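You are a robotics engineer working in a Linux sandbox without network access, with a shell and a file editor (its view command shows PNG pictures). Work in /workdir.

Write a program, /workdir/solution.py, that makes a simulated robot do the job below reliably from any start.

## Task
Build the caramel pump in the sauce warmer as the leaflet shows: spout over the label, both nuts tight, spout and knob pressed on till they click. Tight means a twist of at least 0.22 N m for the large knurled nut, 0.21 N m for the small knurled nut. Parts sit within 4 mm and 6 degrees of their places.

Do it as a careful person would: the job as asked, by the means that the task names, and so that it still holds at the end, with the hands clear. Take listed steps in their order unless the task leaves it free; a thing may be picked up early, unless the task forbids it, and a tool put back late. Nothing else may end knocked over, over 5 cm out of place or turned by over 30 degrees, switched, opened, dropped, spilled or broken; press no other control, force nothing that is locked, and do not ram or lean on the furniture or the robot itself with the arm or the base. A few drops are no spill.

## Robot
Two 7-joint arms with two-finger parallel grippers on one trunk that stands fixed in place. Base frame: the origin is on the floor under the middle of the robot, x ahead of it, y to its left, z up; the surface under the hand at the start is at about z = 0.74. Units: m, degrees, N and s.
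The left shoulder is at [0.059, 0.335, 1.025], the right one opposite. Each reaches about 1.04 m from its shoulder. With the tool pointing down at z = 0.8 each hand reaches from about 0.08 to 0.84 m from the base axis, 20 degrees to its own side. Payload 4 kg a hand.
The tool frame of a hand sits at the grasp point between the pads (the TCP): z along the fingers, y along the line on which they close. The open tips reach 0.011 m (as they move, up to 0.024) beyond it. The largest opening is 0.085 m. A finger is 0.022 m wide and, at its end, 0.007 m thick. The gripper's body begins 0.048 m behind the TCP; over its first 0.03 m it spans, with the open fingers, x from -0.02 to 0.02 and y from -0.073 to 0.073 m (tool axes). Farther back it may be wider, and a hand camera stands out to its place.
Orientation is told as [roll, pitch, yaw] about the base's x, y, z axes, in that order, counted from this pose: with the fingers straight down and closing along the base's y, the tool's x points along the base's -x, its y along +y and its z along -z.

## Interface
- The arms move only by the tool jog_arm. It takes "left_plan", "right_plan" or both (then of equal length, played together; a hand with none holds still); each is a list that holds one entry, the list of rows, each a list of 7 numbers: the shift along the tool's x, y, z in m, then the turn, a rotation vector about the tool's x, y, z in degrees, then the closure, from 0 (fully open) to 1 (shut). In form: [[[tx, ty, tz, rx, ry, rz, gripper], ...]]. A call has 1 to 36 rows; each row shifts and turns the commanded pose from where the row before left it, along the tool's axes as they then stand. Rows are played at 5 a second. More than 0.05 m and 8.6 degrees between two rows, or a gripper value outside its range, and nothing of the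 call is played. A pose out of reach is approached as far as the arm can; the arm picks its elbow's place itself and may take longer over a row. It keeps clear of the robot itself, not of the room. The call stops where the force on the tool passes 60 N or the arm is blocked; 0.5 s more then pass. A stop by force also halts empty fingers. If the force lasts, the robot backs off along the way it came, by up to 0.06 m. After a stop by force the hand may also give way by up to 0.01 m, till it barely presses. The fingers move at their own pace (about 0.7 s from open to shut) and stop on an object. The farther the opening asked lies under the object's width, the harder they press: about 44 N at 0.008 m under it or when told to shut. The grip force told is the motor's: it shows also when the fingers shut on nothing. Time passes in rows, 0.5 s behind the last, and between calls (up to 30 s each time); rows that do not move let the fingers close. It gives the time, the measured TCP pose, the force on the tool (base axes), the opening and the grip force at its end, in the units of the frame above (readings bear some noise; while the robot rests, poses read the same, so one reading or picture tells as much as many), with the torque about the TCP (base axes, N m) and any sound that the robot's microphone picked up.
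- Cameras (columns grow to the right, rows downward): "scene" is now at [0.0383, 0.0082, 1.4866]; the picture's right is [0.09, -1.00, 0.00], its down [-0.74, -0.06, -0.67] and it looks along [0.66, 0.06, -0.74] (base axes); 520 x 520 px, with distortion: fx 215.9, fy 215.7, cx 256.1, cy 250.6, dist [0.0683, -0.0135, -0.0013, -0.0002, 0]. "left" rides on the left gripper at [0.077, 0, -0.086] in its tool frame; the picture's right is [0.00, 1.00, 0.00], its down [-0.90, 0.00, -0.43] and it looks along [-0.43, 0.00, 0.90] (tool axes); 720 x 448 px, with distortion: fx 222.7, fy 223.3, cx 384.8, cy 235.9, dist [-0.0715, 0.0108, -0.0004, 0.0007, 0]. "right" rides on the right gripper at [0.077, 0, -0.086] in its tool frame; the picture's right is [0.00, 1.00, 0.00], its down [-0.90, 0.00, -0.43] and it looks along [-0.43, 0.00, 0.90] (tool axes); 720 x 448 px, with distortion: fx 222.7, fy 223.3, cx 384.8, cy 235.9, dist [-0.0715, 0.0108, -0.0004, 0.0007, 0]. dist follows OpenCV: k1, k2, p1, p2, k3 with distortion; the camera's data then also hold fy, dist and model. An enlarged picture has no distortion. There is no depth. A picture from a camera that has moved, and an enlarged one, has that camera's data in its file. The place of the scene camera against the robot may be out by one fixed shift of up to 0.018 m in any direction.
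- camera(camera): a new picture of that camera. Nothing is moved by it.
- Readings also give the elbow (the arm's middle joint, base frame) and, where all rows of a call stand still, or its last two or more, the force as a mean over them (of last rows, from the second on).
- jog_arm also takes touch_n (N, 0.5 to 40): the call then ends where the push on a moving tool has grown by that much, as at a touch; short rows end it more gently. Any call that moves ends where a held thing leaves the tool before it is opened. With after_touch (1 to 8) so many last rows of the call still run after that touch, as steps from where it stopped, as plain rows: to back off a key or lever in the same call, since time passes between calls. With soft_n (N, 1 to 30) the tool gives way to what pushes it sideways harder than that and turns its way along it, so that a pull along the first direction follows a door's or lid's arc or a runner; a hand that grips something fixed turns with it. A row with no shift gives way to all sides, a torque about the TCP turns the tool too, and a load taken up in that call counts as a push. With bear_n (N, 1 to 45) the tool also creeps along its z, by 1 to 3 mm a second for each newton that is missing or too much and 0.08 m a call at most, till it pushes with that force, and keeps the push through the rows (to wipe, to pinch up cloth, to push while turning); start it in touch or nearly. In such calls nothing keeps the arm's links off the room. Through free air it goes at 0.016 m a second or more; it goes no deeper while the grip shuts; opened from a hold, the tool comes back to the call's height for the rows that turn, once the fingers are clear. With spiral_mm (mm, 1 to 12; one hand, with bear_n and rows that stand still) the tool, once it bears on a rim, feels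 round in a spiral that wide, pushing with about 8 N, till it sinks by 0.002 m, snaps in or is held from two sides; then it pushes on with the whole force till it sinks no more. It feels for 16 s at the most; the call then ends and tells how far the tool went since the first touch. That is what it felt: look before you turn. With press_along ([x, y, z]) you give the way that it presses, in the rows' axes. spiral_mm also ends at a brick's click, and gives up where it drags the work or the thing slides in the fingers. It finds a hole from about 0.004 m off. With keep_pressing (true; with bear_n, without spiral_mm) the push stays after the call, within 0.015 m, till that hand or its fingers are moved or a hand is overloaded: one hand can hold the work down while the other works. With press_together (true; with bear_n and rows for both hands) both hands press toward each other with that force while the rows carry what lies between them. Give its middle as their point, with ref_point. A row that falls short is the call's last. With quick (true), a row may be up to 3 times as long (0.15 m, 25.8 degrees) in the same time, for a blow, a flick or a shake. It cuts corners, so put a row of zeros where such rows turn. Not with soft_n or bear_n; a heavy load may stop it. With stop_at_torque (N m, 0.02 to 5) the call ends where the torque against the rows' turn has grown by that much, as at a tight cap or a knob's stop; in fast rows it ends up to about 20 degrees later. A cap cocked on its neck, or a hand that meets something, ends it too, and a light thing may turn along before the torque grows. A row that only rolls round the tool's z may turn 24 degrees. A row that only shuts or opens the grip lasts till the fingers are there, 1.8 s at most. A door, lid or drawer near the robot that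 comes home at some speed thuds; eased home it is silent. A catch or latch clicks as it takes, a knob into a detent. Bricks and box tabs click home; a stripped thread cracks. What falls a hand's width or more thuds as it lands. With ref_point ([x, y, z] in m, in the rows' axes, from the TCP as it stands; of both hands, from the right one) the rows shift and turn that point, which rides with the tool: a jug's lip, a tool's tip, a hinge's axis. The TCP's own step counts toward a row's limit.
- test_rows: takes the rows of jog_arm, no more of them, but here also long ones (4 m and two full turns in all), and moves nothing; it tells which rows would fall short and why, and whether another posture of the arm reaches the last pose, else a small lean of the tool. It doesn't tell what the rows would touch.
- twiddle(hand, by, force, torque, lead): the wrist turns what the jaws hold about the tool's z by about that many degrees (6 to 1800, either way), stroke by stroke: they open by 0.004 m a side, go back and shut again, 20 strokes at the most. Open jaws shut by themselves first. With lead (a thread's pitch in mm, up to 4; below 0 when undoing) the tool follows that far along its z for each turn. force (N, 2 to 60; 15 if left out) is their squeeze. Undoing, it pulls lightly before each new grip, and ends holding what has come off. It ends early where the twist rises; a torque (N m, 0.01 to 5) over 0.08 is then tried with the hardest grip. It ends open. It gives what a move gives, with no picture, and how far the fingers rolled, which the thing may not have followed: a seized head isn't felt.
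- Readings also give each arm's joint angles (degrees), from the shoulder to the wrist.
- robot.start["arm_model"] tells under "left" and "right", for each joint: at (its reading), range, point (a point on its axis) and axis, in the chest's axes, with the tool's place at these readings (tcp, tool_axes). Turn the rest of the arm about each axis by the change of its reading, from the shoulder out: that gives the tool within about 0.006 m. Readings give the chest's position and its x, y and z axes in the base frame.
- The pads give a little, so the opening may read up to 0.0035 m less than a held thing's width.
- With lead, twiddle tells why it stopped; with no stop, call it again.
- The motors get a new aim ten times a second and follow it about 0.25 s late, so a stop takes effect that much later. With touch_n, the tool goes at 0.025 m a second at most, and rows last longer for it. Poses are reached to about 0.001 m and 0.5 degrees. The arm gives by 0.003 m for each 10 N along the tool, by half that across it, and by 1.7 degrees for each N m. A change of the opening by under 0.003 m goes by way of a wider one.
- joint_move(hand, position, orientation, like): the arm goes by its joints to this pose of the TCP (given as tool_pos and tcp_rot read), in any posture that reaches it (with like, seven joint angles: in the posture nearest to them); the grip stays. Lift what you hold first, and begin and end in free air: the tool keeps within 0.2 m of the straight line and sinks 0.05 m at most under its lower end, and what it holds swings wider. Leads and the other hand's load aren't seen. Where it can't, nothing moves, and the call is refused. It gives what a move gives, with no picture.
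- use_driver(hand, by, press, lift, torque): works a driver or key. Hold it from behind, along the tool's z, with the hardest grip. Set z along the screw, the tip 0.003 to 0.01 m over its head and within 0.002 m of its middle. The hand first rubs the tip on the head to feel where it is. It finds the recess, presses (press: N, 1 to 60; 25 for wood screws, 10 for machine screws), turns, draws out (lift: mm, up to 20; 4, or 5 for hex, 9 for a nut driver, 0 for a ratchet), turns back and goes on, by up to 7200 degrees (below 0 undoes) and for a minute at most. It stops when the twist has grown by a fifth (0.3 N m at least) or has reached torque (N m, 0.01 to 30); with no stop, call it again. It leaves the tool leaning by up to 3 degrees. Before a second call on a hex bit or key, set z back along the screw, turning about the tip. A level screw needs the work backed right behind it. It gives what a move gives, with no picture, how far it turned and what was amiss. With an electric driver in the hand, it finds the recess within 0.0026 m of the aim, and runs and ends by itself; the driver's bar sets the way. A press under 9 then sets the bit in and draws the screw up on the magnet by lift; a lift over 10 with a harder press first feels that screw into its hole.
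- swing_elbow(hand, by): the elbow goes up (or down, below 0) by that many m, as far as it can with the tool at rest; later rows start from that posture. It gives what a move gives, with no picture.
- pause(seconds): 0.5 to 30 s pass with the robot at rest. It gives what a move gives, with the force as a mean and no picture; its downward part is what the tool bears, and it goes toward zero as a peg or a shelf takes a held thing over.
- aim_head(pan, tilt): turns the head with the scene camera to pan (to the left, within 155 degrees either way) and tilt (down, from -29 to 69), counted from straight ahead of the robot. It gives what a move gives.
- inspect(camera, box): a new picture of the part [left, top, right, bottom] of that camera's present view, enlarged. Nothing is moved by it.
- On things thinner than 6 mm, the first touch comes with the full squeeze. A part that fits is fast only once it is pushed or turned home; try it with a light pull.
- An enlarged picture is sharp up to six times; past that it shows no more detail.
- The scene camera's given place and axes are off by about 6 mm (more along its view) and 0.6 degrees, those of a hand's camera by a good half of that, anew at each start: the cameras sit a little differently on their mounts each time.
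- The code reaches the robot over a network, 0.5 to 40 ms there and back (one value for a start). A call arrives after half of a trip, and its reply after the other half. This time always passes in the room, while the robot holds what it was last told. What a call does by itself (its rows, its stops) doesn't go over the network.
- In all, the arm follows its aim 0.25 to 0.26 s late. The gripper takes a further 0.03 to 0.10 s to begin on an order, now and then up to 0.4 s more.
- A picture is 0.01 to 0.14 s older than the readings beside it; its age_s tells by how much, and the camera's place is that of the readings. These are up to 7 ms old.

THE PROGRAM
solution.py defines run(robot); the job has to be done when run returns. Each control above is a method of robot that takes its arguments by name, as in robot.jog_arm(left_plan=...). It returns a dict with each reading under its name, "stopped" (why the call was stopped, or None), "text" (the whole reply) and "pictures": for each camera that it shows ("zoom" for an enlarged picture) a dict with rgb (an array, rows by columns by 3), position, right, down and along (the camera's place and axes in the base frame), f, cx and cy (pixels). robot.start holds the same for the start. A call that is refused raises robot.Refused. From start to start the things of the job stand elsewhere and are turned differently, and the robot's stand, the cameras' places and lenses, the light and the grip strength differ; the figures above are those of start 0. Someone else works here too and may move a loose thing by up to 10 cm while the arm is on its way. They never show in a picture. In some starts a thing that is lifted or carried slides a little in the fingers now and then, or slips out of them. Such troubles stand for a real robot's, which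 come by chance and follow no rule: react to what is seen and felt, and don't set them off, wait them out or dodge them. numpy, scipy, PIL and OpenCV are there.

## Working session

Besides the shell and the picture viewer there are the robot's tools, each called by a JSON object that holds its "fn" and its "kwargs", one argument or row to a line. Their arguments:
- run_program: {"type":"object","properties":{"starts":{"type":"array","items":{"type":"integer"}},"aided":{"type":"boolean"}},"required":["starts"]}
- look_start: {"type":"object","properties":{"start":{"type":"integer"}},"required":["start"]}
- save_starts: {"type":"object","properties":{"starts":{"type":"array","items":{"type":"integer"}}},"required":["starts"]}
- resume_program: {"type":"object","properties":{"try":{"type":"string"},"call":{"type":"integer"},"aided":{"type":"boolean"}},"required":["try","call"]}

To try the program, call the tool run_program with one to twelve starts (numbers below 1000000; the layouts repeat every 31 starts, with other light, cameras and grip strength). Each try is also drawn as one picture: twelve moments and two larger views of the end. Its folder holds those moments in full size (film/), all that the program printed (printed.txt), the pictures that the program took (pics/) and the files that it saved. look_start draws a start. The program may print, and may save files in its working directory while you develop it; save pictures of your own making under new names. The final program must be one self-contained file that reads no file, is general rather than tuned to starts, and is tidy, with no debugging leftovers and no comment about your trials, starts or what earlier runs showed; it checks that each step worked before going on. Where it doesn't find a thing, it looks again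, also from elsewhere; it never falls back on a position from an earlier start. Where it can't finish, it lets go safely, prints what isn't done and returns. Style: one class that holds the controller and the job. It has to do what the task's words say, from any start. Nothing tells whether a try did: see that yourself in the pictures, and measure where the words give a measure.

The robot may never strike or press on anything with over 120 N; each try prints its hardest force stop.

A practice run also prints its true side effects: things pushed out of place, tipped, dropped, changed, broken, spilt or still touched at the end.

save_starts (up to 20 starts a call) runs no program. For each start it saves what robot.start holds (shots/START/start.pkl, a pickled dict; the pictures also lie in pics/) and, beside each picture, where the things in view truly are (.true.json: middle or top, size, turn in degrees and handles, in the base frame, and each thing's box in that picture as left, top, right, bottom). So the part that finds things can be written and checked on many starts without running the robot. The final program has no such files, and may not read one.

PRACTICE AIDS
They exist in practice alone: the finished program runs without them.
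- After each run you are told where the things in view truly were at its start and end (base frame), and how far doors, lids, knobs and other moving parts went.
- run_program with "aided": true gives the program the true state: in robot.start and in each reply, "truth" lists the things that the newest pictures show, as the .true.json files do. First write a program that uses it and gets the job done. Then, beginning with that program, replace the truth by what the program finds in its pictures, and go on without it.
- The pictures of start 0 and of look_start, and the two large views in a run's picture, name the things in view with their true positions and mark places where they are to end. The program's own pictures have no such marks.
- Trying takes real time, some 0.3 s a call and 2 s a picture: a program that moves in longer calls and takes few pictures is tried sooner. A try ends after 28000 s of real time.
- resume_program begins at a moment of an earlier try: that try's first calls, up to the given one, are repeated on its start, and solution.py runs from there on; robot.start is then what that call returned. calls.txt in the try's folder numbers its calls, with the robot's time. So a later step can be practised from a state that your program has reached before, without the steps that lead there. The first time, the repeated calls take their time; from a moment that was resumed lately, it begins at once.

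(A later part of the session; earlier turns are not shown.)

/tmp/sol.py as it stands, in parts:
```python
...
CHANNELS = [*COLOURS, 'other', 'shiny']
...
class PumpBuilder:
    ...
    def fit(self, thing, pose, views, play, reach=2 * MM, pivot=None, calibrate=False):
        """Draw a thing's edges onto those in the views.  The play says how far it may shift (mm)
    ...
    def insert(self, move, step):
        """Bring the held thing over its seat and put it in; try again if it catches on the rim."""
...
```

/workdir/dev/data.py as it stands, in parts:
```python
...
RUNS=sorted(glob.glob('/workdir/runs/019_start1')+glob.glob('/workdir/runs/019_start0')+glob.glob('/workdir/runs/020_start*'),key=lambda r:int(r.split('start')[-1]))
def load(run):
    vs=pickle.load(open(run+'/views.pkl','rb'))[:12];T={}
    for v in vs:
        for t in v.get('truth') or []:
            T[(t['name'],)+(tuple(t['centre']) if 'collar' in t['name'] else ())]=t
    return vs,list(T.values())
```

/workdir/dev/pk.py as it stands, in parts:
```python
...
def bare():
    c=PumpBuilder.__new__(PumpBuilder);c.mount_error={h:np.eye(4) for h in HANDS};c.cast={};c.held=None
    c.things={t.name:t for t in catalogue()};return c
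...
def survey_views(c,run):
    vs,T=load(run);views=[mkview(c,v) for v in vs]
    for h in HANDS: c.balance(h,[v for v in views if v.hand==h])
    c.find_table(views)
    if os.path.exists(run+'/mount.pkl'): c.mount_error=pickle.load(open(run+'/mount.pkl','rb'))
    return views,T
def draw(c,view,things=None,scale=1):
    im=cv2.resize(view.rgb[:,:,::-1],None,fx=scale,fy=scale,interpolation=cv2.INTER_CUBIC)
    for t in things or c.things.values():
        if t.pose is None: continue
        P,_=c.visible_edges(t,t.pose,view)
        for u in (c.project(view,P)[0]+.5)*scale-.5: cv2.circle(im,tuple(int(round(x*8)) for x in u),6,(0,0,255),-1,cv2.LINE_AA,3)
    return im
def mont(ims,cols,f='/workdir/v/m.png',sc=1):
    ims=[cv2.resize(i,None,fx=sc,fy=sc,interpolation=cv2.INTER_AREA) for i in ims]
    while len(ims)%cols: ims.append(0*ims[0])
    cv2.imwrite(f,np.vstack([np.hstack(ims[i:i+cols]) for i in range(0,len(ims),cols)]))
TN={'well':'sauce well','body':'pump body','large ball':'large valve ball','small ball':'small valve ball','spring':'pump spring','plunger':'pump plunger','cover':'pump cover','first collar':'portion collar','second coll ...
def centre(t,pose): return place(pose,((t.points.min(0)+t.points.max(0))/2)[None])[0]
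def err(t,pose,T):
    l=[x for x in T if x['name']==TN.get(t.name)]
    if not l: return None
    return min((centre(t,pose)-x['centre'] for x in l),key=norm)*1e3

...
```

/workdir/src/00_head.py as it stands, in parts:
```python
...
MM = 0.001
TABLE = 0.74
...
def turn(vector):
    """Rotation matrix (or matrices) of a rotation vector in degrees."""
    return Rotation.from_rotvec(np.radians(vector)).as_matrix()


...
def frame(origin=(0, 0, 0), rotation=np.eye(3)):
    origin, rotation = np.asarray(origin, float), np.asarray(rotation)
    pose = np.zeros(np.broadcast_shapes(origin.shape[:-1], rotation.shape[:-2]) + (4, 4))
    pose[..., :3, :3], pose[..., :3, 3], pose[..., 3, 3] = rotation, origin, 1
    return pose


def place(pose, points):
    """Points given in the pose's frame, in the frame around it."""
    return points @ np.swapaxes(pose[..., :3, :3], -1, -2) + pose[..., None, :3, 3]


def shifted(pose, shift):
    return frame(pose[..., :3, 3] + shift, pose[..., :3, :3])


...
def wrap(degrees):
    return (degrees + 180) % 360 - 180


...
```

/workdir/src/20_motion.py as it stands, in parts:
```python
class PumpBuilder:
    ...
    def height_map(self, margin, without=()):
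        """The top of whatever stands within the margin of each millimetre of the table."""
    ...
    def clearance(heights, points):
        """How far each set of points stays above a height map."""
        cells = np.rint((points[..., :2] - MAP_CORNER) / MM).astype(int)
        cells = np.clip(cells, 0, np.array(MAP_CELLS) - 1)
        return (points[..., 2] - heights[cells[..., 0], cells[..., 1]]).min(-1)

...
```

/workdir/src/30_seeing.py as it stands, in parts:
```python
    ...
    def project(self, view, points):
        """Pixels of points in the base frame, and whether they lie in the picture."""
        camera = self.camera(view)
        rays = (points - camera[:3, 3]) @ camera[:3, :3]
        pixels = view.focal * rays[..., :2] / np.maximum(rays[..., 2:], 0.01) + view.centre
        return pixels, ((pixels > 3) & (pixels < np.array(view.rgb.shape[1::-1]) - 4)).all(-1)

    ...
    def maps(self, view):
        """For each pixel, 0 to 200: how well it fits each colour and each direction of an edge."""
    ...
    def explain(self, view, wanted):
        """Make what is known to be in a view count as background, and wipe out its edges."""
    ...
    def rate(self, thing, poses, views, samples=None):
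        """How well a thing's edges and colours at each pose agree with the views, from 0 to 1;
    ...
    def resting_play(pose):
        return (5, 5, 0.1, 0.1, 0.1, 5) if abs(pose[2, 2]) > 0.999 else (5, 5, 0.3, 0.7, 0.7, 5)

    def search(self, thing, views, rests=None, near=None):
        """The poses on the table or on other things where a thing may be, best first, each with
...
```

```bash
cd /workdir && cat src/40_finding.py src/50_planning.py
```

```text
    # ----------------------------------------------------------------------------- finding

    def look(self, hand, points, distance=0.2, slope=0, bearing=0, margin=0.04):
        """A view of these points from that far, that much off the vertical and from that side,
        or from as near to this as the arm can; None if it gets to no such place."""
        target = (points.min(0) + points.max(0)) / 2
        outward = target - SHOULDER * [1, SIDE[hand], 1]
        leans, sides, backs = grid((0, 10, -10, 20, 30), (0, 20, -20, 45, -45), (0, 0.04, 0.08, 0.14)).T
        order = np.argsort(np.abs(leans) / 10 + np.abs(sides) / 40 + backs / 0.03, kind='stable')
        heading = np.degrees(np.arctan2(outward[1], outward[0])) + bearing + sides
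        axes = (turn(heading[:, None] * Z) @ turn(-(slope + 12 + leans)[:, None] * Y)
                @ turn(180 * Z) @ FINGERS_DOWN)
        eyes = target - (distance + backs)[:, None] * (axes @ turn(-12 * Y) @ Z)
        poses = frame(eyes - axes @ CAMERA_MOUNT[:3, 3], axes)[order]
        outer = np.vstack([self.hand_points, self.finger_points(self.gap(hand))])
        usable = self.joints(hand, shifted(poses, 0.02 * Z))[1]
        usable &= self.clearance(self.height_map(0.02), place(poses, outer)) > 0.02
        for pose in poses[usable][:4]:
            if self.travel(hand, pose):
                return self.snap(hand, points, margin)
        return None

    def look_either(self, points, *where, **how):
        """The same with the hand in use if the points are near enough, else with the nearer."""
        def far(hand):
            return norm(points.mean(0) - SHOULDER * [1, SIDE[hand], 1]) - 0.1 * (hand == self.active)
        for hand in sorted(HANDS, key=far):
            view = self.look(hand, points, *where, **how)
            if view:
                return [view]
        return []

    def overview(self, shift=0.0):
        """Views of the whole work area from well above the tallest thing."""
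        views = []
        for hand, lanes in (('left', (0.42, 0.12)), ('right', (-0.5, -0.2))):
            for y, rows in zip(lanes, ((0.40, 0.62, 0.84), (0.84, 0.62, 0.40))):
                for x in rows:
                    axes = turn((-12 if x < 0.7 else -18) * Y) @ turn(180 * Z) @ FINGERS_DOWN
                    eye = np.array([min(x, 0.8) - abs(shift) / 2, y + shift, 1.17])
                    if self.travel(hand, frame(eye - axes @ CAMERA_MOUNT[:3, 3], axes)):
                        tile = [x, y, TABLE] + grid((-0.16, 0.16), (-0.24, 0.24), [0])
                        views.append(self.snap(hand, tile, 0))
        return views

    def take_stock(self, names, views, any_way_up=False):
        """Search the views for each of these things in turn."""
        for name in names:
            self.things[name].pose = None
        for name in names:
            thing = self.things[name]
            usual = thing.rests if name in ('spout', 'plunger', 'spring') else thing.rests[:1]
            thing.leads = self.search(thing, views, usual)
            if len(usual) < len(thing.rests) and (any_way_up or max([0] + [r for r, _ in thing.leads]) < SURE):
                thing.leads = self.search(thing, views)
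            if thing.leads:
                thing.pose = thing.leads[0][1]

    def calibrate(self, views):
        """Learn how each camera really sits on its hand, from the warmer seen from all round."""
        warmer = self.things['warmer']
        for hand, play in (('right', (5, 5, 0.1, 0.05, 0.05, 2)), ('left', (0.2, 0.2, 0.1, 0.05, 0.05, 0.1))):
            top = place(warmer.pose, warmer.edges[:, :3])
            close = [self.look(hand, top, *where, margin=0.012) for where in
                     ((0.2, 0, -75), (0.28, 0, 75), (0.17, 0, 0), (0.22, 38, 0))]
            close = [view for view in close if view]
            if len(close) < 3:
                raise RuntimeError('the warmer could not be seen from close by')
            own = close + [view for view in views if view.hand == hand]
            for reach in (8 * MM, 3 * MM, 1.5 * MM):
                warmer.pose = self.fit(warmer, warmer.pose, own, play, reach, calibrate=True)
            if self.rate(warmer, warmer.pose[None], close)[0] < LIKELY:
                raise RuntimeError('the warmer was not recognised')
            views += close

    def find_label(self, views):
        """Turn the warmer's frame so that its label is at the low end of x."""
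        warmer, shares = self.things['warmer'], []
        label = grid([-101], range(-40, 41, 8), range(25, 56, 6)) * MM
        ends = [warmer.pose, warmer.pose @ frame(rotation=turn(180 * Z))]
        for pose in ends:
            points, brown = place(pose, label), []
            for view in views:
                if dot(self.camera(view)[:3, 3] - points[0], pose[:3, 0]) < -0.05:
                    pixels = self.project(view, points[self.unhidden(warmer, view, points)])[0].astype(int)
                    brown += list(self.maps(view)[CHANNELS.index('brown'), pixels[:, 1], pixels[:, 0]] / 200)
            shares.append(np.mean(brown) if brown else 0.15)
        warmer.pose = ends[np.argmax(shares)]

    def survey(self):
        """Find the table, the furniture on it and all parts."""
        for hand in HANDS:
            self.park(hand, afresh=True)
        for shift in (0.0, 0.07, -0.07):
            views = self.overview(shift)
            for hand in HANDS:
                self.balance(hand, [view for view in views if view.hand == hand])
            self.find_table(views)
            self.take_stock(('leaflet', 'warmer'), views)
            if all(self.things[name].leads and self.things[name].leads[0][0] > 0.35 for name in ('leaflet', 'warmer')):
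                break
        else:
            raise RuntimeError('the warmer and its leaflet were not found')
        self.take_stock(('well', 'body'), views)
        self.calibrate(views)
        for view in views:
            view.maps, view.explained = None, set()
        self.take_stock([name for name in self.things if name != 'warmer'], views)
        self.find_label(views)
        for thing in self.things.values():
            if thing.sites and (not thing.leads or thing.leads[0][0] < SURE or 'ball' in thing.name):
                self.locate(thing)

    def study(self, thing, pose):
        """Look closely at a place where a thing seems to be, and keep the pose if it is there."""
        thing.pose = pose
        views = self.look_either(place(pose, thing.points), 0.17 + 0.4 * thing.size)
        thing.pose = None
        if not views:
            return False
        pose = self.fit(thing, pose, views, self.resting_play(pose), 3 * MM)
        self.explain(views[0], thing)
        found = [(self.rate(thing, pose[None], views)[0], pose)]
        if found[0][0] < SURE:
            found += self.search(thing, views, near=pose[:3, 3])
        rating, pose = max(found, key=lambda item: item[0])
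        if rating < LIKELY or ('ball' in thing.name and self.other_ball_fits(thing, pose, rating, views)):
            return False
        thing.pose, thing.views = pose, views
        return True

    def other_ball_fits(self, thing, pose, rating, views):
        """Whether the ball in view is the other one, which is then noted."""
        other = self.things['small ball' if thing.name == 'large ball' else 'large ball']
        before, other.pose = other.pose, None
        pose = self.fit(other, pose, views, self.resting_play(pose))
        mistaken = other.name not in self.built and self.rate(other, pose[None], views)[0] > rating
        other.pose = pose if mistaken else before
        return mistaken

    def locate(self, thing):
        """Make sure of where a loose thing lies, and look further afield if it is not there."""
        leads, thing.leads = [pose for rating, pose in thing.leads[1:3] if rating > 0.15], []
        if thing.pose is not None:
            thing.last_seen = place(thing.pose, thing.centre[None])[0]
            leads.insert(0, thing.pose)
        if leads and self.study(thing, leads[0]):
            return
        if thing.last_seen is not None:
            area = thing.last_seen * [1, 1, 0] + grid((-0.13, 0.13), (-0.13, 0.13), [TABLE])
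            views = self.look_either(area, 0.4)
            leads = [pose for rating, pose in self.search(thing, views)[:2] if rating > 0.2] + leads[1:]
        if any(self.study(thing, pose) for pose in leads):
            return
        for shift in (0.07, -0.07):
            loose = [name for name in self.things if name not in ('warmer', 'leaflet', *self.built)]
            self.take_stock(loose, self.overview(shift), any_way_up=True)
            leads, thing.leads = thing.leads, []
            if any(self.study(thing, pose) for rating, pose in leads[:4] if rating > 0.08):
                return
        thing.pose = None
        raise RuntimeError(f'the {thing.name} was not found')

    # ---------------------------------------------------------------------------- planning

    def strain(self, hand, poses):
        """How awkward these tool poses are for an arm; infinite out of its reach."""
        joints, within = self.joints(hand, poses)
        cost = ((np.maximum(35 - joints[..., 3], 0) / 15) ** 2 + (joints[..., 6] / 130) ** 4
                + (np.maximum(joints[..., 5] - 95, 0) / 15) ** 2 + (joints[..., 4] / 100) ** 2
                + (np.maximum(joints[..., 0] - 35, 0) / 20) ** 2)
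        return np.where(within, cost, np.inf)

    def stop(self, thing, choices, pose, rise, reach=None):
        """A pose where a thing is taken or left: the tool's poses for all its turns and grasps
        there, and their cost for each hand as far as the arm and the bare table decide it."""
        tools = pose @ thing.turns[:, None] @ choices.poses
        lowest = tools[..., 2, 3] + np.einsum('kgi,gni->kgn', tools[..., 2, :3], choices.corners).min(-1)
        possible = (lowest > TABLE + 0.9 * MM) & (tools[..., 2, 2] < 0.2)
        tool, approach = tools[possible], np.broadcast_to(choices.approaches, possible.shape)[possible]
        costs = np.full((2, *possible.shape), np.inf)
        for cost, hand in zip(costs, HANDS):
            needed = [tool, shifted(tool, rise * Z), shifted(backed(tool, approach), 0.025 * Z)]
            cost[possible] = np.max([self.strain(hand, poses) for poses in needed + ([reach(tool)] if reach else [])], 0)
            cost[possible] += (between(tool[:, :3, 2], -Z) / 28) ** 2
            for failed_hand, failed in self.failed_grasps:
                alike = (norm(tools[..., :3, 3] - failed[:3, 3]) < 0.012) & (dot(tools[..., :3, :3], failed[:3, :3]).min(-1) > 0.95)
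                cost += 5 * alike * (hand == failed_hand)
        return SimpleNamespace(pose=pose, tools=tools, costs=costs, checked=False)

    def check_room(self, stop, choices, maps):
        """Add to a stop's costs for what stands in the hand's way there."""
        stop.checked = True
        turns, grips = np.nonzero(np.isfinite(stop.costs).any(0))
        for width in np.unique(choices.widths[grips]):
            fingers = np.vstack([self.finger_points(width + FINGER_ROOM), self.finger_points(width)[::3]])
            chosen = np.flatnonzero(choices.widths[grips] == width)
            for part in np.array_split(chosen, len(chosen) // 400 + 1):
                tools = stop.tools[turns[part], grips[part]]
                tools = np.float32([tools, backed(tools, choices.approaches[grips[part]])])
                tips, hand = place(tools, np.float32(fingers)), place(tools, np.float32(self.hand_points))
                tight, roomy, wide = (self.clearance(heights, tips).min(0) > 0.8 * MM for heights in maps)
                free = tight & (self.clearance(maps[2], hand).min(0) > 3 * MM)
                stop.costs[:, turns[part], grips[part]] += np.where(free, 3.0 * ~roomy + 1.0 * ~wide, np.inf)

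    def free_spots(self, thing):
        """Bare places on the table: near the thing, between the arms and before each arm."""
        bare = self.height_map(0, [thing.name])[::10, ::10] < TABLE + MM
        spots = MAP_CORNER + 0.01 * np.argwhere(bare)
        room = np.minimum(distance_transform_edt(bare)[bare] * 0.01, self.inside_table(spots) + 0.02)
        room -= 0.5 * thing.size
        wishes = (thing.pose[:2, 3], (0.38, 0), (0.48, 0.25), (0.48, -0.25))
        return [spots[np.argmin(norm(spots - wish) - 3 * np.minimum(room, 0.075) + (room < 0.025))] for wish in wishes]

    def choices(self, thing):
        if not hasattr(thing, 'choices'):
            found = grasps(thing)
            corners = {width: np.vstack([surface(solid, 1) for solid in finger_solids(width)
                                         + finger_solids(width + FINGER_ROOM)[2::4] + HAND_SOLIDS[::3]])
                       for width in {grasp.width for grasp in found}}
            thing.choices = SimpleNamespace(
                grasps=found, poses=np.array([g.pose for g in found]), widths=np.array([g.width for g in found]),
                costs=np.array([g.cost for g in found]), approaches=np.array([g.approach for g in found]),
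                corners=np.array([corners[g.width] for g in found]))
        return thing.choices

    def plan(self, thing, goal=None, rise=0.0):
        """The next move that brings a thing to the goal, or else to a bare place: straight there
        if a grasp suits both ends, or first to the table to be taken anew."""
        choices = self.choices(thing)
        maps = [self.height_map(margin * MM, [thing.name]) for margin in (1, 3, 7)]
        stops = [self.stop(thing, choices, thing.pose, 0.05)]
        if goal is not None:
            stops.append(self.stop(thing, choices, goal, rise))
        first_relay = len(stops)
        while True:
            ends = np.full(len(stops), np.inf)
            ends[1:2 if goal is not None else None] = 0
            costs = np.array([stop.costs.min(1) for stop in stops])
            costs[first_relay:] += np.array([2 * norm(stop.pose[:2, 3] - thing.pose[:2, 3])
                                             for stop in stops[first_relay:]]).reshape(-1, 1, 1)
            values, switch = ends, np.array([[0.7 * (hand != self.active)] for hand in HANDS])
            for _ in range(4):
                arrivals = costs + values[:, None, None]
                totals = costs + arrivals.min(0) + choices.costs + RELAY_COST
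                values = np.minimum(ends, totals.min((1, 2)))
            totals[0] += switch
            path, moves = [0], []
            while np.isfinite(values[0]) and ends[path[-1]] and len(path) < 6:
                moves.append(np.unravel_index(totals[path[-1]].argmin(), totals.shape[1:]))
                path.append(arrivals[:, moves[-1][0], moves[-1][1]].argmin())
            unchecked = [stops[index] for index in path if not stops[index].checked]
            for stop in unchecked:
                self.check_room(stop, choices, maps)
            if unchecked:
                continue
            if len(stops) > first_relay or values[0] < 3 * RELAY_COST:
                break
            for spot in self.free_spots(thing):
                for rest in thing.rests:
                    sweep = 360 / (thing.symmetry if abs(rest[2, 2]) > 0.99 else 1)
                    stops += [self.stop(thing, choices, frame([*spot, TABLE], turn(yaw * Z)) @ rest, 0.05)
                              for yaw in np.arange(0, sweep, 45)]
        if not moves:
            raise RuntimeError(f'no grasp was found that takes the {thing.name} to its place')
        hand, index = moves[0]
        take, leave = (thing.turns[stops[i].costs[hand, :, index].argmin()] @ choices.poses[index] for i in path[:2])
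        return SimpleNamespace(hand=HANDS[hand], grasp=choices.grasps[index], take=take, leave=leave,
                               end=stops[path[1]].pose, final=not ends[path[1]])
```

```bash
cd /workdir && cat src/60_handling.py src/70_job.py; cat dev/pk.py dev/p1.py dev/data.py
```

```text
    # ---------------------------------------------------------------------------- handling

    def pick(self, thing, move):
        """Take a thing as planned, after a last look, and lift it."""
        hand, grasp = move.hand, move.grasp
        self.opening[hand] = grasp.width + FINGER_ROOM
        if not self.travel(hand, backed(thing.pose @ move.take, grasp.approach)):
            self.failed_grasps.append((hand, thing.pose @ move.take))
            return False
        view = self.snap(hand, place(thing.pose, thing.points))
        self.explain(view, thing)
        pose = self.fit(thing, thing.pose, [view] + thing.views, self.resting_play(thing.pose))
        if self.share_seen(thing, pose, view) > 0.5 and self.rate(thing, pose[None], [view])[0] < 0.6 * LIKELY:
            print(f'The {thing.name} is no longer where it was.')
            self.follow(hand, [backed(self.aim[hand], 0.02)])
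            return False
        thing.pose, tool = pose, pose @ move.take
        reached = (self.settle(hand, backed(tool, grasp.approach), 1.2 * MM)
                   and self.follow(hand, [backed(tool, 3 * MM)], step=0.005, touch_n=6)
                   and self.settle(hand, tool))
        if reached:
            self.set_fingers(hand, 0)
        if not reached or not -4 * MM < self.gap(hand) - grasp.width < 3 * MM:
            print(f'The fingers did not close on the {thing.name}.')
            self.failed_grasps.append((hand, tool))
            self.set_fingers(hand, grasp.width + FINGER_ROOM)
            self.follow(hand, [backed(tool, grasp.approach)], step=0.01)
            return False
        thing.grip, thing.width, thing.pose, self.held = np.linalg.inv(move.leave), grasp.width, None, thing
        thing.downs, move.origin = [-tool[2, :3]], tool @ thing.grip
        return self.follow(hand, [shifted(tool, 0.02 * Z)], step=0.01)

    def share_seen(self, thing, pose, view):
        points, shown = outline(thing, place(np.linalg.inv(pose), self.camera(view)[None, :3, 3]))
        return self.unhidden(thing, view, place(pose, points[shown])).mean()

    def look_in_hand(self, move):
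        """See how the held thing sits in the fingers: it may have slid down or swung."""
        thing, tool = self.held, self.pose(move.hand)
        view = self.snap(move.hand, place(tool @ thing.grip, thing.points), 0.02)
        self.explain(view, thing)
        pad = place(np.linalg.inv(move.grasp.pose), move.grasp.pad[None])[0]
        downs = unit(np.array([*thing.downs, -tool[2, :3]]) * [1, 0, 1])
        which, slide, swung = grid(range(len(downs)), np.arange(0, 15, 1.5), np.arange(-18, 19, 3)).T
        shifts = downs[which.astype(int)] * slide[:, None] * MM
        poses = tool @ frame(pad, turn(swung[:, None] * Y)) @ frame(shifts - pad) @ thing.grip
        ratings = self.rate(thing, poses, [view])
        best = np.argmax(ratings * (1 - 0.2 * (slide > 0) - 0.1 * (swung != 0) - 0.005 * np.abs(swung)))
        slid = slide[best] > 2
        best = best if slid else np.flatnonzero((slide == 0) & (swung == swung[best]))[0]
        across, closing, along = tool[:3, :3].T
        play = [np.r_[(2 if slid else 0.2) * tool[:3, :3] @ downs[int(which[best])], 0, 0, 0],
                np.r_[(0.15 if slid else 0.5) * across, 0, 0, 0], np.r_[0.3 * closing, 0, 0, 0],
                np.r_[0, 0, 0, 0.7 * closing], np.r_[0, 0, 0, 0.3 * across], np.r_[0, 0, 0, 0.3 * along]]
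        pivot = place(np.linalg.inv(thing.grip), pad[None])[0]
        thing.grip = np.linalg.inv(tool) @ self.fit(thing, poses[best], [view], play, 1.5 * MM, pivot)

    def tool_for(self, pose, height):
        """The tool's pose that holds the held thing in this pose, but with its origin that high."""
        return shifted(pose, (height - pose[2, 3]) * Z) @ np.linalg.inv(self.held.grip)

    def held_height(self, hand):
        return (self.pose(hand) @ self.held.grip)[2, 3]

    def let_go(self, move):
        hand, thing, self.held = move.hand, self.held, None
        thing.pose, self.aim[hand] = self.pose(hand) @ thing.grip, self.pose(hand)
        self.set_fingers(hand, thing.width + FINGER_ROOM)
        self.follow(hand, [backed(self.aim[hand], move.grasp.approach)], step=0.01)

    def set_down(self, move, pose):
        """Stand the held thing in this pose, lowering it until it touches."""
        hand, thing, height = move.hand, self.held, pose[2, 3]
        if not self.travel(hand, self.tool_for(pose, height + 0.025)):
            return False
        self.look_in_hand(move)
        if not self.follow(hand, [self.tool_for(pose, height + 0.012)], step=0.008):
            return False
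        self.follow(hand, [self.tool_for(pose, height - 0.006)], step=0.002, touch_n=3)
        if not self.held:
            return False
        self.let_go(move)
        thing.pose = shifted(pose, (thing.pose - pose)[:3, 3] * [1, 1, 0])
        return True

    def bear(self, hand, force, rows):
        """Let the held thing creep straight down until it pushes with that force."""
        return self.follow(hand, [], still=rows, bear_n=force, press_along=(-self.aim[hand][2, :3]).tolist())

    def insert(self, move, step):
        """Bring the held thing over its seat and put it in; try again if it catches on the rim."""
        hand, thing, seat = move.hand, self.held, self.seat(step)
        over_rod = step.part in OVER_THE_ROD
        top = self.rod_tip()[2] if over_rod else step.entry
        if not self.travel(hand, self.tool_for(seat, top + 0.02)):
            self.failed_grasps.append((hand, move.end @ move.leave))
            return False
        for nudge in ((0, 0, 0), (0, 0, 0), (1, 1, 0), (-1, -1, 0), (1, -1, 0), (-1, 1, 0)):
            self.look_in_hand(move)
            pose = shifted(seat, np.array(nudge) * 1.1 * MM)
            if self.lower(hand, step, pose, over_rod):
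                self.let_go(move)
                return True
            if not self.held:
                return False
            print(f'The {thing.name} did not go in.')
            if not self.follow(hand, [shifted(self.pose(hand), (top + 0.015 - self.held_height(hand)) * Z)], step=0.008):
                return False
        return False

    def lower(self, hand, step, pose, over_rod):
        """One try at putting the held thing in; True if it got to where it is to be let go."""
        if over_rod:
            tip = self.rod_tip()
            threaded = shifted(pose, (tip - pose[:3, 3]) * [1, 1, 0] * (step.part == 'large nut'))
            if not (self.settle(hand, self.tool_for(threaded, tip[2] + 0.006))
                    and self.follow(hand, [self.tool_for(threaded, step.entry + 0.012)], step=0.005, touch_n=5)):
                return False
        if not (self.follow(hand, [self.tool_for(pose, step.entry + 0.006)], step=0.005, touch_n=4)
                and self.settle(hand, self.tool_for(pose, step.entry + 0.003), 0.45 * MM)):
            return False
        if step.seat < step.release:
            self.follow(hand, [self.tool_for(pose, step.release + MM)], step=0.003, touch_n=3)
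            return self.held and self.held_height(hand) < max(step.entry - 0.004, step.release + 0.003)
        self.snapped = False
        for force in (5, 8, 14, 20) if step.pressed else (5, 7, 7):
            before = self.held_height(hand)
            self.bear(hand, force, int(np.clip((before - step.seat) / 0.0028 + 5, 8, 28)))
            if not self.held:
                return False
            height = self.held_height(hand)
            if self.snapped if step.pressed else height < step.seat + 0.002:
                return True
            if height > step.entry - 0.003 and force > 5:
                return False
        return height < step.seat + 0.003 and not step.pressed

    def bring(self, thing, step=None):
        """One move of a thing toward its seat, or out of the way; True once it is there."""
        self.locate(thing)
        goal, rise = None, 0
        if step:
            goal = shifted(self.seat(step), (step.release - step.seat) * Z)
            rise = (self.rod_tip()[2] if step.part in OVER_THE_ROD else step.entry) + 0.025 - step.release
        move = self.plan(thing, goal, rise)
        try:
            if not self.pick(thing, move):
                return False
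            if step and move.final:
                return self.insert(move, step)
            return self.set_down(move, move.end) and move.final
        finally:
            if self.held and not self.set_down(move, move.origin) and self.held:
                self.follow(move.hand, [self.tool_for(self.pose(move.hand) @ thing.grip, TABLE)], step=0.005, touch_n=3)
                if self.held:
                    self.let_go(move)

    # ----------------------------------------------------------------------------- the job

    def rod_tip(self):
        return place(self.things['plunger'].pose, 88 * MM * Z[None])[0]

    def seat(self, step):
        """The pose in which a part is to end."""
        base = self.things[step.base].pose
        if step.base == 'plunger':
            origin = self.rod_tip()
        else:
            origin = place(base, np.array([[step.offset, 0, step.entry - base[2, 3]]]))[0]
        lengthwise = (base if step.base in ('well', 'body') else self.things['warmer'].pose)[:3, 0]
        lengthwise = lengthwise * np.sign(dot(lengthwise, self.things['warmer'].pose[:3, 0]))
        return frame([*origin[:2], step.seat], turn(np.degrees(np.arctan2(lengthwise[1], lengthwise[0])) * Z))

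    def clear(self, support):
        """Take away whatever loose part lies on or in a thing."""
        for thing in self.others(support):
            if not thing.sites or thing.name in self.built or support.pose is None:
                continue
            foot = place(thing.pose, thing.centre[None])[0] * [1, 1, 0]
            rest = [name for name in self.things if name != support.name]
            over = -self.clearance(self.height_map(0, rest), foot[None]) > TABLE + MM
            if over and place(thing.pose, thing.points)[:, 2].min() > TABLE + 0.005:
                if not any(self.bring(thing) for _ in range(6)):
                    raise RuntimeError(f'the {thing.name} could not be taken off the {support.name}')

    def review(self, step, height):
        """Look at the pump from above and from the side; True if the step's part is that high."""
        thing, seat = self.things[step.part], self.seat(step)
        seat[2, 3] = height
        thing.pose = seat
        target = place(seat, thing.points)
        target[:, 2] = np.maximum(target[:, 2], TABLE + 0.08)
        views = sum((self.look_either(target, 0.17 + 0.3 * thing.size, slope, margin=0.06) for slope in (0, 42)), [])
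        for name in ('well', 'body', 'small nut', 'plunger'):
            if name in self.built and name != step.part:
                other = self.things[name]
                sway = 1.5 if name == 'plunger' else 0.1
                other.pose = self.fit(other, other.pose, views, (1, 1, 0.1, sway, sway, 0.7), 2.5 * MM, np.zeros(3))
        if thing.name in ('small ball', 'large ball', 'spring'):
            return True
        poses = shifted(seat, grid((-1.5, 0, 1.5), (-1.5, 0, 1.5), np.arange(-4, 21, 2)) * MM)
        for view in views:
            self.explain(view, thing)
        pose = poses[self.rate(thing, poses, views).argmax()]
        thing.pose = self.fit(thing, pose, views, (1.5, 1.5, 1.5, 1, 1, 1.5))
        rating = self.rate(thing, thing.pose[None], views)[0]
        return rating > 0.1 and abs(thing.pose[2, 3] - height) < 0.0035

    def tighten(self, step):
        """Screw a nut down until the twist is reached."""
        nut = self.things[step.part]
        choices, seat = self.choices(nut), self.seat(step)

        def upright(tools):
            axes = turn(swing(tools[..., :3, 2], -Z)) @ tools[..., :3, :3]
            return frame(seat[:3, 3] + (fingertip(nut.sites[0].width) + 2 * MM) * Z, axes)

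        stop = self.stop(nut, choices, seat, 0, upright)
        self.check_room(stop, choices, [self.height_map(margin * MM, [nut.name]) for margin in (1, 3, 7)])
        costs = stop.costs + choices.costs + np.array([0.7 * (hand != self.active) for hand in HANDS])[:, None, None]
        if np.isinf(costs.min()):
            raise RuntimeError(f'no hand reaches the {nut.name} from above')
        side, which, index = np.unravel_index(costs.argmin(), costs.shape)
        hand, grasp, tool = HANDS[side], choices.grasps[index], stop.tools[which, index]
        self.opening[hand] = grasp.width + FINGER_ROOM
        if not self.travel(hand, backed(tool, grasp.approach)):
            self.failed_grasps.append((hand, tool))
            return False
        tight = False
        if self.follow(hand, [backed(tool, 0.004)], step=0.005, touch_n=6) and self.settle(hand, upright(tool)):
            roll = self.readings[f'{hand}_joint angles'][6]
            for _ in range(4):
                tight = 'rose to the torque' in str(self.call(
                    'twiddle', hand=hand, by=1800, lead=NUT_PITCH, torque=NUT_TORQUE)['stopped'])
                self.aim[hand] = self.pose(hand)
                if tight:
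                    break
                self.settle(hand, frame(upright(tool)[:3, 3] - 3 * MM * Z, self.aim[hand][:3, :3]), 2 * MM)
            rolled = SIDE[hand] * (self.readings[f'{hand}_joint angles'][6] - roll)
            self.follow(hand, [upright(tool) @ frame(rotation=turn(angle * Z)) for angle in spread(rolled, 0, 8)])
        self.follow(hand, [backed(tool, 0.004), backed(tool, grasp.approach)], step=0.008)
        return tight and self.review(step, NUT_TIGHT)

    def install(self, step):
        thing = self.things[step.part]
        self.clear(thing)
        for _ in range(10):
            if self.bring(thing, step):
                if self.review(step, step.seat):
                    break
                print(f'The {thing.name} does not sit in its place.')
        else:
            raise RuntimeError(f'the {thing.name} would not go into its place')
        self.built.append(thing.name)
        self.failed_grasps = []

    def build(self):
        undone = [step.part for step in STEPS]
        try:
            self.survey()
            self.clear(self.things['warmer'])
            for step in STEPS:
                self.install(step)
                if 'nut' in step.part and not any(self.tighten(step) for _ in range(3)):
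                    raise RuntimeError(f'the {step.part} did not come tight')
                undone.remove(step.part)
            print('The pump is built.')
        except (RuntimeError, self.robot.Refused) as trouble:
            print(f'Stopped, as {trouble}. Not done: {", ".join(undone)}.')
        if self.active:
            self.park(self.active)


def run(robot):
    PumpBuilder(robot).build()
import sys,time,numpy as np,cv2
sys.path.insert(0,'/workdir/dev')
from data import *
src=''.join(open(f).read() for f in sorted(glob.glob('/workdir/src/*.py')))
open('/tmp/sol.py','w').write(src);exec(compile(src,'/tmp/sol.py','exec'),globals())
np.set_printoptions(suppress=True,precision=2,linewidth=200)
def bare():
    c=PumpBuilder.__new__(PumpBuilder);c.mount_error={h:np.eye(4) for h in HANDS};c.cast={};c.held=None
    c.things={t.name:t for t in catalogue()};return c
def mkview(c,v):
    T=v['tool'];h=v['hand']
    if isinstance(T,dict): T=frame(*T[h])
    c.pose=lambda h:T;c.gap=lambda h:v.get('gap',v.get('opening'))
    return c.view(h,v,v.get("distance",0.43))
def survey_views(c,run):
    vs,T=load(run);views=[mkview(c,v) for v in vs]
    for h in HANDS: c.balance(h,[v for v in views if v.hand==h])
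    c.find_table(views)
    if os.path.exists(run+'/mount.pkl'): c.mount_error=pickle.load(open(run+'/mount.pkl','rb'))
    return views,T
def draw(c,view,things=None,scale=1):
    im=cv2.resize(view.rgb[:,:,::-1],None,fx=scale,fy=scale,interpolation=cv2.INTER_CUBIC)
    for t in things or c.things.values():
        if t.pose is None: continue
        P,_=c.visible_edges(t,t.pose,view)
        for u in (c.project(view,P)[0]+.5)*scale-.5: cv2.circle(im,tuple(int(round(x*8)) for x in u),6,(0,0,255),-1,cv2.LINE_AA,3)
    return im
def mont(ims,cols,f='/workdir/v/m.png',sc=1):
    ims=[cv2.resize(i,None,fx=sc,fy=sc,interpolation=cv2.INTER_AREA) for i in ims]
    while len(ims)%cols: ims.append(0*ims[0])
    cv2.imwrite(f,np.vstack([np.hstack(ims[i:i+cols]) for i in range(0,len(ims),cols)]))
TN={'well':'sauce well','body':'pump body','large ball':'large valve ball','small ball':'small valve ball','spring':'pump spring','plunger':'pump plunger','cover':'pump cover','first collar':'portion collar','second collar':'portion collar','large nut':'large knurled nut','small nut':'small knurled nut','spout':'pump spout','knob':'brown pump knob','drying board':'drying board','leaflet':'leaflet'}
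def centre(t,pose): return place(pose,((t.points.min(0)+t.points.max(0))/2)[None])[0]
def err(t,pose,T):
    l=[x for x in T if x['name']==TN.get(t.name)]
    if not l: return None
    return min((centre(t,pose)-x['centre'] for x in l),key=norm)*1e3

def rows_for(c,t,view,reach):
    cam=c.camera(view);P,sh=outline(t,place(np.linalg.inv(t.pose),cam[None,:3,3]));L=P[0];P=place(t.pose,L);Tn=t.edges[:,3:6]@t.pose[:3,:3].T
    sh=sh[0]&c.unhidden(t,view,P)&(norm(np.cross(Tn,unit(P-cam[:3,3])))>.25);idx=np.flatnonzero(sh)
    if len(idx)<4: return None
    P,Tn=P[sh],Tn[sh];px=c.project(view,P)[0];n=unit(c.project(view,P+1e-4*Tn)[0]-px)[:,::-1]*[1,-1]
    rays=(P-cam[:3,3])@cam[:3,:3];d=rays[:,2];w=max(2.5,reach*view.focal/d.mean());off,st=c.edge_offsets(view,px,n,w)
    pull=np.c_[n*view.focal,-dot(n,px-view.centre)]/d[:,None]
    return SimpleNamespace(idx=idx,L=L[sh],P=P,off=off,w=st/(1+(2.5*off/w)**2),pull=pull,rays=rays,push=pull@cam[:3,:3].T,sc=view.focal/d.mean())
from pk import *
import cProfile,pstats
sel=sys.argv[1:]
def go(run):
    c=bare();views,T=survey_views(c,run);line=run[-8:];t1=time.process_time()
    for t in c.things.values():
        t0=time.process_time()
        f=c.search(t,views,None if t.name in('spring','plunger','spout') else t.rests[:1])
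        if f:
            t.pose=f[0][1];sec=[r for r,p in f if norm(centre(t,p)-centre(t,t.pose))>0.012];e=err(t,t.pose,T)
            line+=f' |{t.name[0]+t.name[-3:]} {f[0][0]*100:.0f}/{max(sec+[0])*100:.0f}'+(f' ERR{norm(e):.0f}' if e is not None and norm(e[:2])>3 else '')
        else: line+=f' |{t.name} NONE'
    w=c.things['warmer'].pose
    print(line,'%.0fs'%(time.process_time()-t1),(w[:2,3]*1e3).round(),'%.1f'%np.degrees(np.arctan2(w[1,0],w[0,0])),flush=True)
    pickle.dump({t.name:t.pose for t in c.things.values()},open(run+'/poses.pkl','wb'))
    if len(sel)==1: mont([draw(c,v) for v in views],3,sc=.9)
for run in RUNS:
    if sel and run.split('start')[-1] not in sel: continue
    if len(sel)==1:
        cProfile.run('go(run)','/tmp/prof');pstats.Stats('/tmp/prof').sort_stats('tottime').print_stats(9)
    else: go(run)
import pickle,glob,json,re,os,numpy as np
RUNS=sorted(glob.glob('/workdir/runs/019_start1')+glob.glob('/workdir/runs/019_start0')+glob.glob('/workdir/runs/020_start*'),key=lambda r:int(r.split('start')[-1]))
def load(run):
    vs=pickle.load(open(run+'/views.pkl','rb'))[:12];T={}
    for v in vs:
        for t in v.get('truth') or []:
            T[(t['name'],)+(tuple(t['centre']) if 'collar' in t['name'] else ())]=t
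    return vs,list(T.values())
```

```bash
cd /workdir && ls shots/0 shots/0/pics; python3 - <<'E'
import json,glob
for f in glob.glob('shots/20/pics/*scene.true.json'):
    d=json.load(open(f))
    print(type(d))
    for t in (d if isinstance(d,list) else d['things']): print({k:v for k,v in t.items() if k!='box'})
E
cat dev/t3.py | head -70; ls runs/020_start20; cat runs/020_start20/calls.txt | head
```

```text
shots/0:
pics
start.pkl

shots/0/pics:
000_left.json
000_left.png
000_left.true.json
000_right.json
000_right.png
000_right.true.json
000_scene.json
000_scene.png
000_scene.true.json
<class 'dict'>
{'name': 'sauce well', 'centre': [0.568, 0.114, 0.787], 'size': [0.056, 0.13, 0.094], 'yaw': -169.0, 'tilt': 0, 'foot_top_z': [0.74, 0.834]}
{'name': 'pump body', 'centre': [0.727, 0.135, 0.796], 'size': [0.048, 0.122, 0.113], 'yaw': 166.0, 'tilt': 0, 'foot_top_z': [0.74, 0.853]}
{'name': 'large valve ball', 'centre': [0.479, 0.105, 0.749], 'size': [0.018, 0.018, 0.018], 'yaw': 81.0, 'tilt': 0, 'foot_top_z': [0.74, 0.758]}
{'name': 'small valve ball', 'centre': [0.687, -0.241, 0.746], 'size': [0.013, 0.013, 0.013], 'yaw': 160.0, 'tilt': 0, 'foot_top_z': [0.74, 0.753]}
{'name': 'pump spring', 'centre': [0.873, -0.321, 0.767], 'size': [0.024, 0.023, 0.055], 'yaw': -151.0, 'tilt': 0, 'foot_top_z': [0.74, 0.795]}
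{'name': 'pump plunger', 'centre': [0.579, -0.143, 0.749], 'size': [0.025, 0.025, 0.088], 'yaw': -82.0, 'tilt': 96, 'foot_top_z': [0.727, 0.771]}
{'name': 'pump cover', 'centre': [0.652, 0.288, 0.745], 'size': [0.056, 0.13, 0.01], 'yaw': -160.0, 'tilt': 0, 'foot_top_z': [0.74, 0.75]}
{'name': 'portion collar', 'centre': [0.84, -0.269, 0.746], 'size': [0.024, 0.024, 0.012], 'yaw': -67.0, 'tilt': 0, 'foot_top_z': [0.74, 0.752]}
{'name': 'portion collar', 'centre': [0.562, -0.53, 0.746], 'size': [0.024, 0.024, 0.012], 'yaw': -123.0, 'tilt': 0, 'foot_top_z': [0.74, 0.752]}
{'name': 'large knurled nut', 'centre': [0.501, -0.094, 0.749], 'size': [0.044, 0.042, 0.018], 'yaw': 79.0, 'tilt': 0, 'foot_top_z': [0.74, 0.758]}
{'name': 'small knurled nut', 'centre': [0.645, -0.411, 0.749], 'size': [0.031, 0.029, 0.018], 'yaw': 108.0, 'tilt': 0, 'foot_top_z': [0.74, 0.758]}
{'name': 'pump spout', 'centre': [0.81, -0.456, 0.749], 'size': [0.021, 0.1, 0.065], 'yaw': -82.0, 'tilt': 97, 'foot_top_z': [0.735, 0.764]}
{'name': 'brown pump knob', 'centre': [0.738, -0.268, 0.752], 'size': [0.038, 0.038, 0.024], 'yaw': -40.0, 'tilt': 0, 'foot_top_z': [0.74, 0.764]}
{'name': 'drying board', 'centre': [0.575, -0.325, 0.753], 'size': [0.27, 0.07, 0.027], 'yaw': -90.0, 'tilt': 0, 'foot_top_z': [0.74, 0.767]}
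{'name': 'leaflet', 'centre': [0.895, 0.207, 0.873], 'size': [0.42, 0.193, 0.265], 'yaw': -88.0, 'tilt': 0, 'foot_top_z': [0.74, 1.005]}
import pickle,sys
np.set_printoptions(suppress=True,linewidth=160,precision=3)
def run(robot):
    sys.stdout=open('log.txt','w',buffering=1)
    c=PumpBuilder(robot)
    for h in HANDS: c.park(h,afresh=True);print(h,c.readings[h+'_joint angles'],c.joints(h,c.pose(h))[0],c.readings['time_s'])
    out=[]
    def snap(h,P,half,tag):
        L=c.lens[h];C=c.pose(h)@CAMERA_MOUNT
        d=place(np.linalg.inv(C),P+grid([-1,1],[-1,1],[0])*[*half,0])
        xy=d[:,:2]/d[:,2:];r2=dot(xy,xy)[:,None];uv=xy*(1+L['dist'][0]*r2+L['dist'][1]*r2*r2)*L['f']+[L['cx'],L['cy']]
        b=np.r_[np.maximum(uv.min(0),0),np.minimum(uv.max(0),[720,448])].astype(int).tolist()
        o=c.call('inspect',camera=h,box=b);z=o['pictures']['zoom']
        print(tag,b,z['rgb'].shape,z['f'],z['cx'],z['cy'])
        out.append(dict(z,hand=h,tag=tag,tool=c.pose(h),gap=c.gap(h),truth=o.get('truth')))
    for h,ys in (('left',(0.42,0.12)),('right',(-0.5,-0.2))):
        for i,y in enumerate(ys):
            for x in ((0.40,0.62,0.84) if i==0 else (0.84,0.62,0.40)):
                lean=12 if x<.7 else 18
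                R=turn(-lean*Y)@turn(180*Z)@FINGERS_DOWN
                T=frame(np.array([min(x,.80),y,1.17])-R@CAMERA_MOUNT[:3,3],R)
                ok=c.travel(h,T);print(h,x,y,ok,c.readings[h+'_joint angles'],c.joints(h,T),c.readings['time_s'])
                snap(h,np.array([x,y,TABLE]),(0.16,0.24),f'{x}_{y}')
    pickle.dump(out,open('views.pkl','wb'))
calls.txt
film
film.png
log.txt
mount.pkl
pics
poses.pkl
printed.txt
solution.py
views.pkl
1 0.8 s jog_arm
2 7.0 s joint_move
3 7.9 s jog_arm
4 13.7 s joint_move
5 15.9 s jog_arm
6 15.9 s inspect
7 18.7 s jog_arm
8 18.8 s inspect
9 21.4 s jog_arm
10 21.4 s inspect
```

```bash
cd /workdir/dev && cat > /tmp/a.py <<'E'
import sys;sys.path.insert(0,'/workdir/dev')
from pk import *
c=bare()
for run in RUNS:
    vs,T=load(run);P=pickle.load(open(run+'/poses.pkl','rb'));l=run[-7:]
    for n in ('spout','plunger','spring','body','cover','leaflet','drying board'):
        t=[x for x in T if x['name']==TN[n]]
        if not t or P[n] is None: continue
        t=t[0];p=P[n]
        az=lambda v:np.degrees(np.arctan2(v[1],v[0]))
        if t['tilt']>20: l+=f" |{n} tilt{t['tilt']} z-az {wrap(az(p[:3,2])-t['yaw']):.0f} x-az {wrap(az(p[:3,0])-t['yaw']):.0f} yz {p[2,1]:.2f} zz {p[2,2]:.2f} e{err(c.things[n],p,T).round(0)}"
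        elif n in('body','cover','leaflet','drying board'): l+=f" |{n} {wrap(az(p[:3,0])-t['yaw']):.0f}"
    print(l)
E
python3 /tmp/a.py
```

```text
_start0 |spout tilt97 z-az 179 x-az -91 yz 0.99 zz -0.12 e[-2. -0.  1.] |body 90 |cover 90 |leaflet 90 |drying board -0
_start1 |spout tilt97 z-az 178 x-az -92 yz 0.99 zz -0.14 e[-3. -2.  0.] |body 90 |cover 90 |leaflet 90 |drying board -0
_start5 |spout tilt97 z-az 180 x-az -90 yz 0.99 zz -0.11 e[0. 0. 0.] |spring tilt90 z-az 88 x-az -92 yz 0.00 zz -0.02 e[-0.  1. -0.] |body 90 |cover 90 |leaflet 90 |drying board -0
start13 |spout tilt97 z-az -180 x-az -90 yz 0.99 zz -0.12 e[-0.  0.  0.] |body 90 |cover 90 |leaflet 90 |drying board -1
start19 |spout tilt97 z-az 178 x-az -92 yz 0.99 zz -0.12 e[-1. -3.  1.] |spring tilt90 z-az -90 x-az -90 yz -0.00 zz 0.02 e[0. 1. 0.] |body 90 |cover 90 |leaflet 90 |drying board -0
start20 |spout tilt97 z-az 177 x-az -93 yz 0.99 zz -0.13 e[ 1. -3.  0.] |plunger tilt96 z-az 7 x-az 82 yz 0.00 zz 1.00 e[ 294. -179.   35.] |body 90 |cover 90 |leaflet 90 |drying board 0
start26 |spout tilt97 z-az 177 x-az -93 yz 0.99 zz -0.14 e[ 0. -3.  1.] |body 90 |cover 90 |leaflet 90 |drying board -0
start33 |spout tilt97 z-az 177 x-az -93 yz 0.99 zz -0.13 e[-2. -2.  1.] |body 90 |cover 90 |leaflet 90 |drying board -0
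start35 |spout tilt97 z-az -179 x-az -89 yz 0.99 zz -0.11 e[ 1. -1.  1.] |body 90 |cover 90 |leaflet 89 |drying board 0
start39 |spout tilt80 z-az -4 x-az 86 yz 0.99 zz -0.12 e[-3. -1. -3.] |spring tilt90 z-az 90 x-az 94 yz 0.00 zz 0.00 e[ 0.  0. -0.] |body 90 |cover 90 |leaflet 90 |drying board 0
start43 |spout tilt97 z-az -179 x-az -90 yz 0.99 zz -0.13 e[1. 0. 1.] |body 90 |cover 90 |leaflet 90 |drying board 1
start45 |spout tilt97 z-az 178 x-az -92 yz 0.99 zz -0.13 e[-2. -2.  1.] |body 90 |cover 90 |leaflet 90 |drying board -0
start46 |spout tilt102 z-az 177 x-az -93 yz 0.99 zz -0.15 e[-3. -1.  6.] |body 90 |cover 90 |leaflet 90 |drying board -0
start65 |spout tilt97 z-az 178 x-az -92 yz 0.99 zz -0.12 e[-2. -2.  0.] |body 90 |cover 90 |leaflet 90 |drying board 0
```

```bash
cd /workdir/dev && cat > /tmp/a.py <<'E'
import sys;sys.path.insert(0,'/workdir/dev')
from pk import *
run='/workdir/runs/020_start20'
c=bare();views,T=survey_views(c,run);P=pickle.load(open(run+'/poses.pkl','rb'))
for n in list(c.things)[:10]: c.things[n].pose=P[n]
t=c.things['plunger']
f=c.search(t,views,t.rests[1:])
for r,p in f: print(round(r,2),err(t,p,T),p[:3,2])
tr=[x for x in T if x['name']=='pump plunger'][0];print(tr)
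t.pose=f[0][1]
ims=[]
for v in views:
    px,ins=c.project(v,np.array([tr['centre']]))
    if ins[0]:
        im=draw(c,v,[t],3);u,w=(px[0]*3).astype(int);im=cv2.copyMakeBorder(im,200,200,200,200,0)
        ims.append(im[w:w+400,u:u+400])
mont(ims,len(ims))
E
python3 /tmp/a.py
```

```text
0.3 [48.34 87.35 79.9 ] [ 0.99  0.01 -0.11]
0.24 [48.57 77.15 79.61] [ 0.99  0.06 -0.12]
0.23 [ -32.7  -242.91    7.69] [-0.15 -0.98 -0.12]
0.19 [ -35.54 -215.43    7.31] [-0.01  1.   -0.09]
0.17 [ -33.78 -206.66    7.63] [-0.04  0.99 -0.13]
{'name': 'pump plunger', 'centre': [0.579, -0.143, 0.749], 'size': [0.025, 0.025, 0.088], 'yaw': -82.0, 'tilt': 96, 'foot_top_z': [0.727, 0.771]}
```

View /workdir/v/m.png

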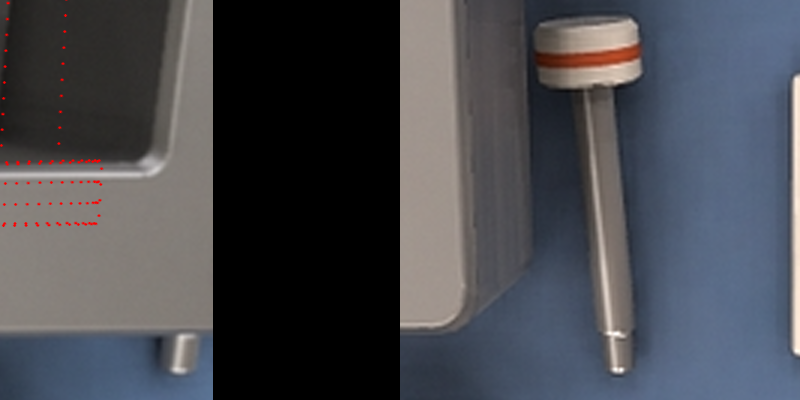

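```bash
cd /workdir/dev && cat > /tmp/a.py <<'E'
import sys;sys.path.insert(0,'/workdir/dev')
from pk import *
run='/workdir/runs/020_start20'
c=bare();views,T=survey_views(c,run);P=pickle.load(open(run+'/poses.pkl','rb'))
for n in list(c.things)[:10]: c.things[n].pose=P[n]
t=c.things['plunger']
for v in views: c.explain(v,t)
tr=[x for x in T if x['name']=='pump plunger'][0]
for yaw in (188,):
  p=frame(rotation=turn(yaw*Z))@t.rests[1];p=shifted(p,np.r_[np.array(tr['centre'][:2])-centre(t,p)[:2],TABLE])
  print(p,c.rate(t,p[None],views),c.rate(t,p[None],views,32),c.rate(t,p[None],views,150))
  for i in range(3):
    p=c.fit(t,p,views,c.resting_play(p),4*MM);print(err(t,p,T),p[:3,2],c.rate(t,p[None],views),[c.rate(t,p[None],[v]).round(2)[0] for v in views])
t.pose=p
a=place(p,t.anchor[None]);print(a, -c.clearance(c.height_map(0,[t.name]),a*[1,1,0]))
ims=[]
for v in views:
    px,ins=c.project(v,a)
    if ins[0]:
        u,w=px[0].astype(int);print(v.maps[CHANNELS.index('steel'),w-4:w+5,u],v.maps[CHANNELS.index('white'),w-4:w+5,u])
        im=draw(c,v,[t],3);u,w=(px[0]*3).astype(int);im=cv2.copyMakeBorder(im,200,400,200,200,0)
        ims.append(im[w+100:w+550,u:u+400])
mont(ims,len(ims))
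E
python3 /tmp/a.py
```

```text
[[ 0.11  0.14 -0.98  0.62]
 [ 0.02 -0.99 -0.14 -0.14]
 [-0.99  0.   -0.11  0.75]
 [ 0.    0.    0.    1.  ]] [0.45] [0.15] [0.43]
[-0.6  -1.07 -0.08] [-0.99 -0.09 -0.13] [0.57] [np.float64(0.0), np.float64(0.0), np.float64(0.0), np.float64(0.0), np.float64(0.08), np.float64(0.0), np.float64(0.0), np.float64(0.0), np.float64(0.0), np.float64(0.0), np.float64(0.55), np.float64(0.2)]
[-0.67 -0.77 -0.09] [-0.99 -0.07 -0.14] [0.58] [np.float64(0.0), np.float64(0.0), np.float64(0.0), np.float64(0.0), np.float64(0.09), np.float64(0.0), np.float64(0.0), np.float64(0.0), np.float64(0.0), np.float64(0.0), np.float64(0.55), np.float64(0.22)]
[-0.65 -0.7  -0.01] [-0.99 -0.07 -0.15] [0.59] [np.float64(0.0), np.float64(0.0), np.float64(0.0), np.float64(0.0), np.float64(0.09), np.float64(0.0), np.float64(0.0), np.float64(0.0), np.float64(0.0), np.float64(0.0), np.float64(0.56), np.float64(0.23)]
[[ 0.62 -0.14  0.75]] 0.7400000095367432
[199 199 199 199 197  35   0   0   0] [181 176 176 174 131   4   0   0   0]
```

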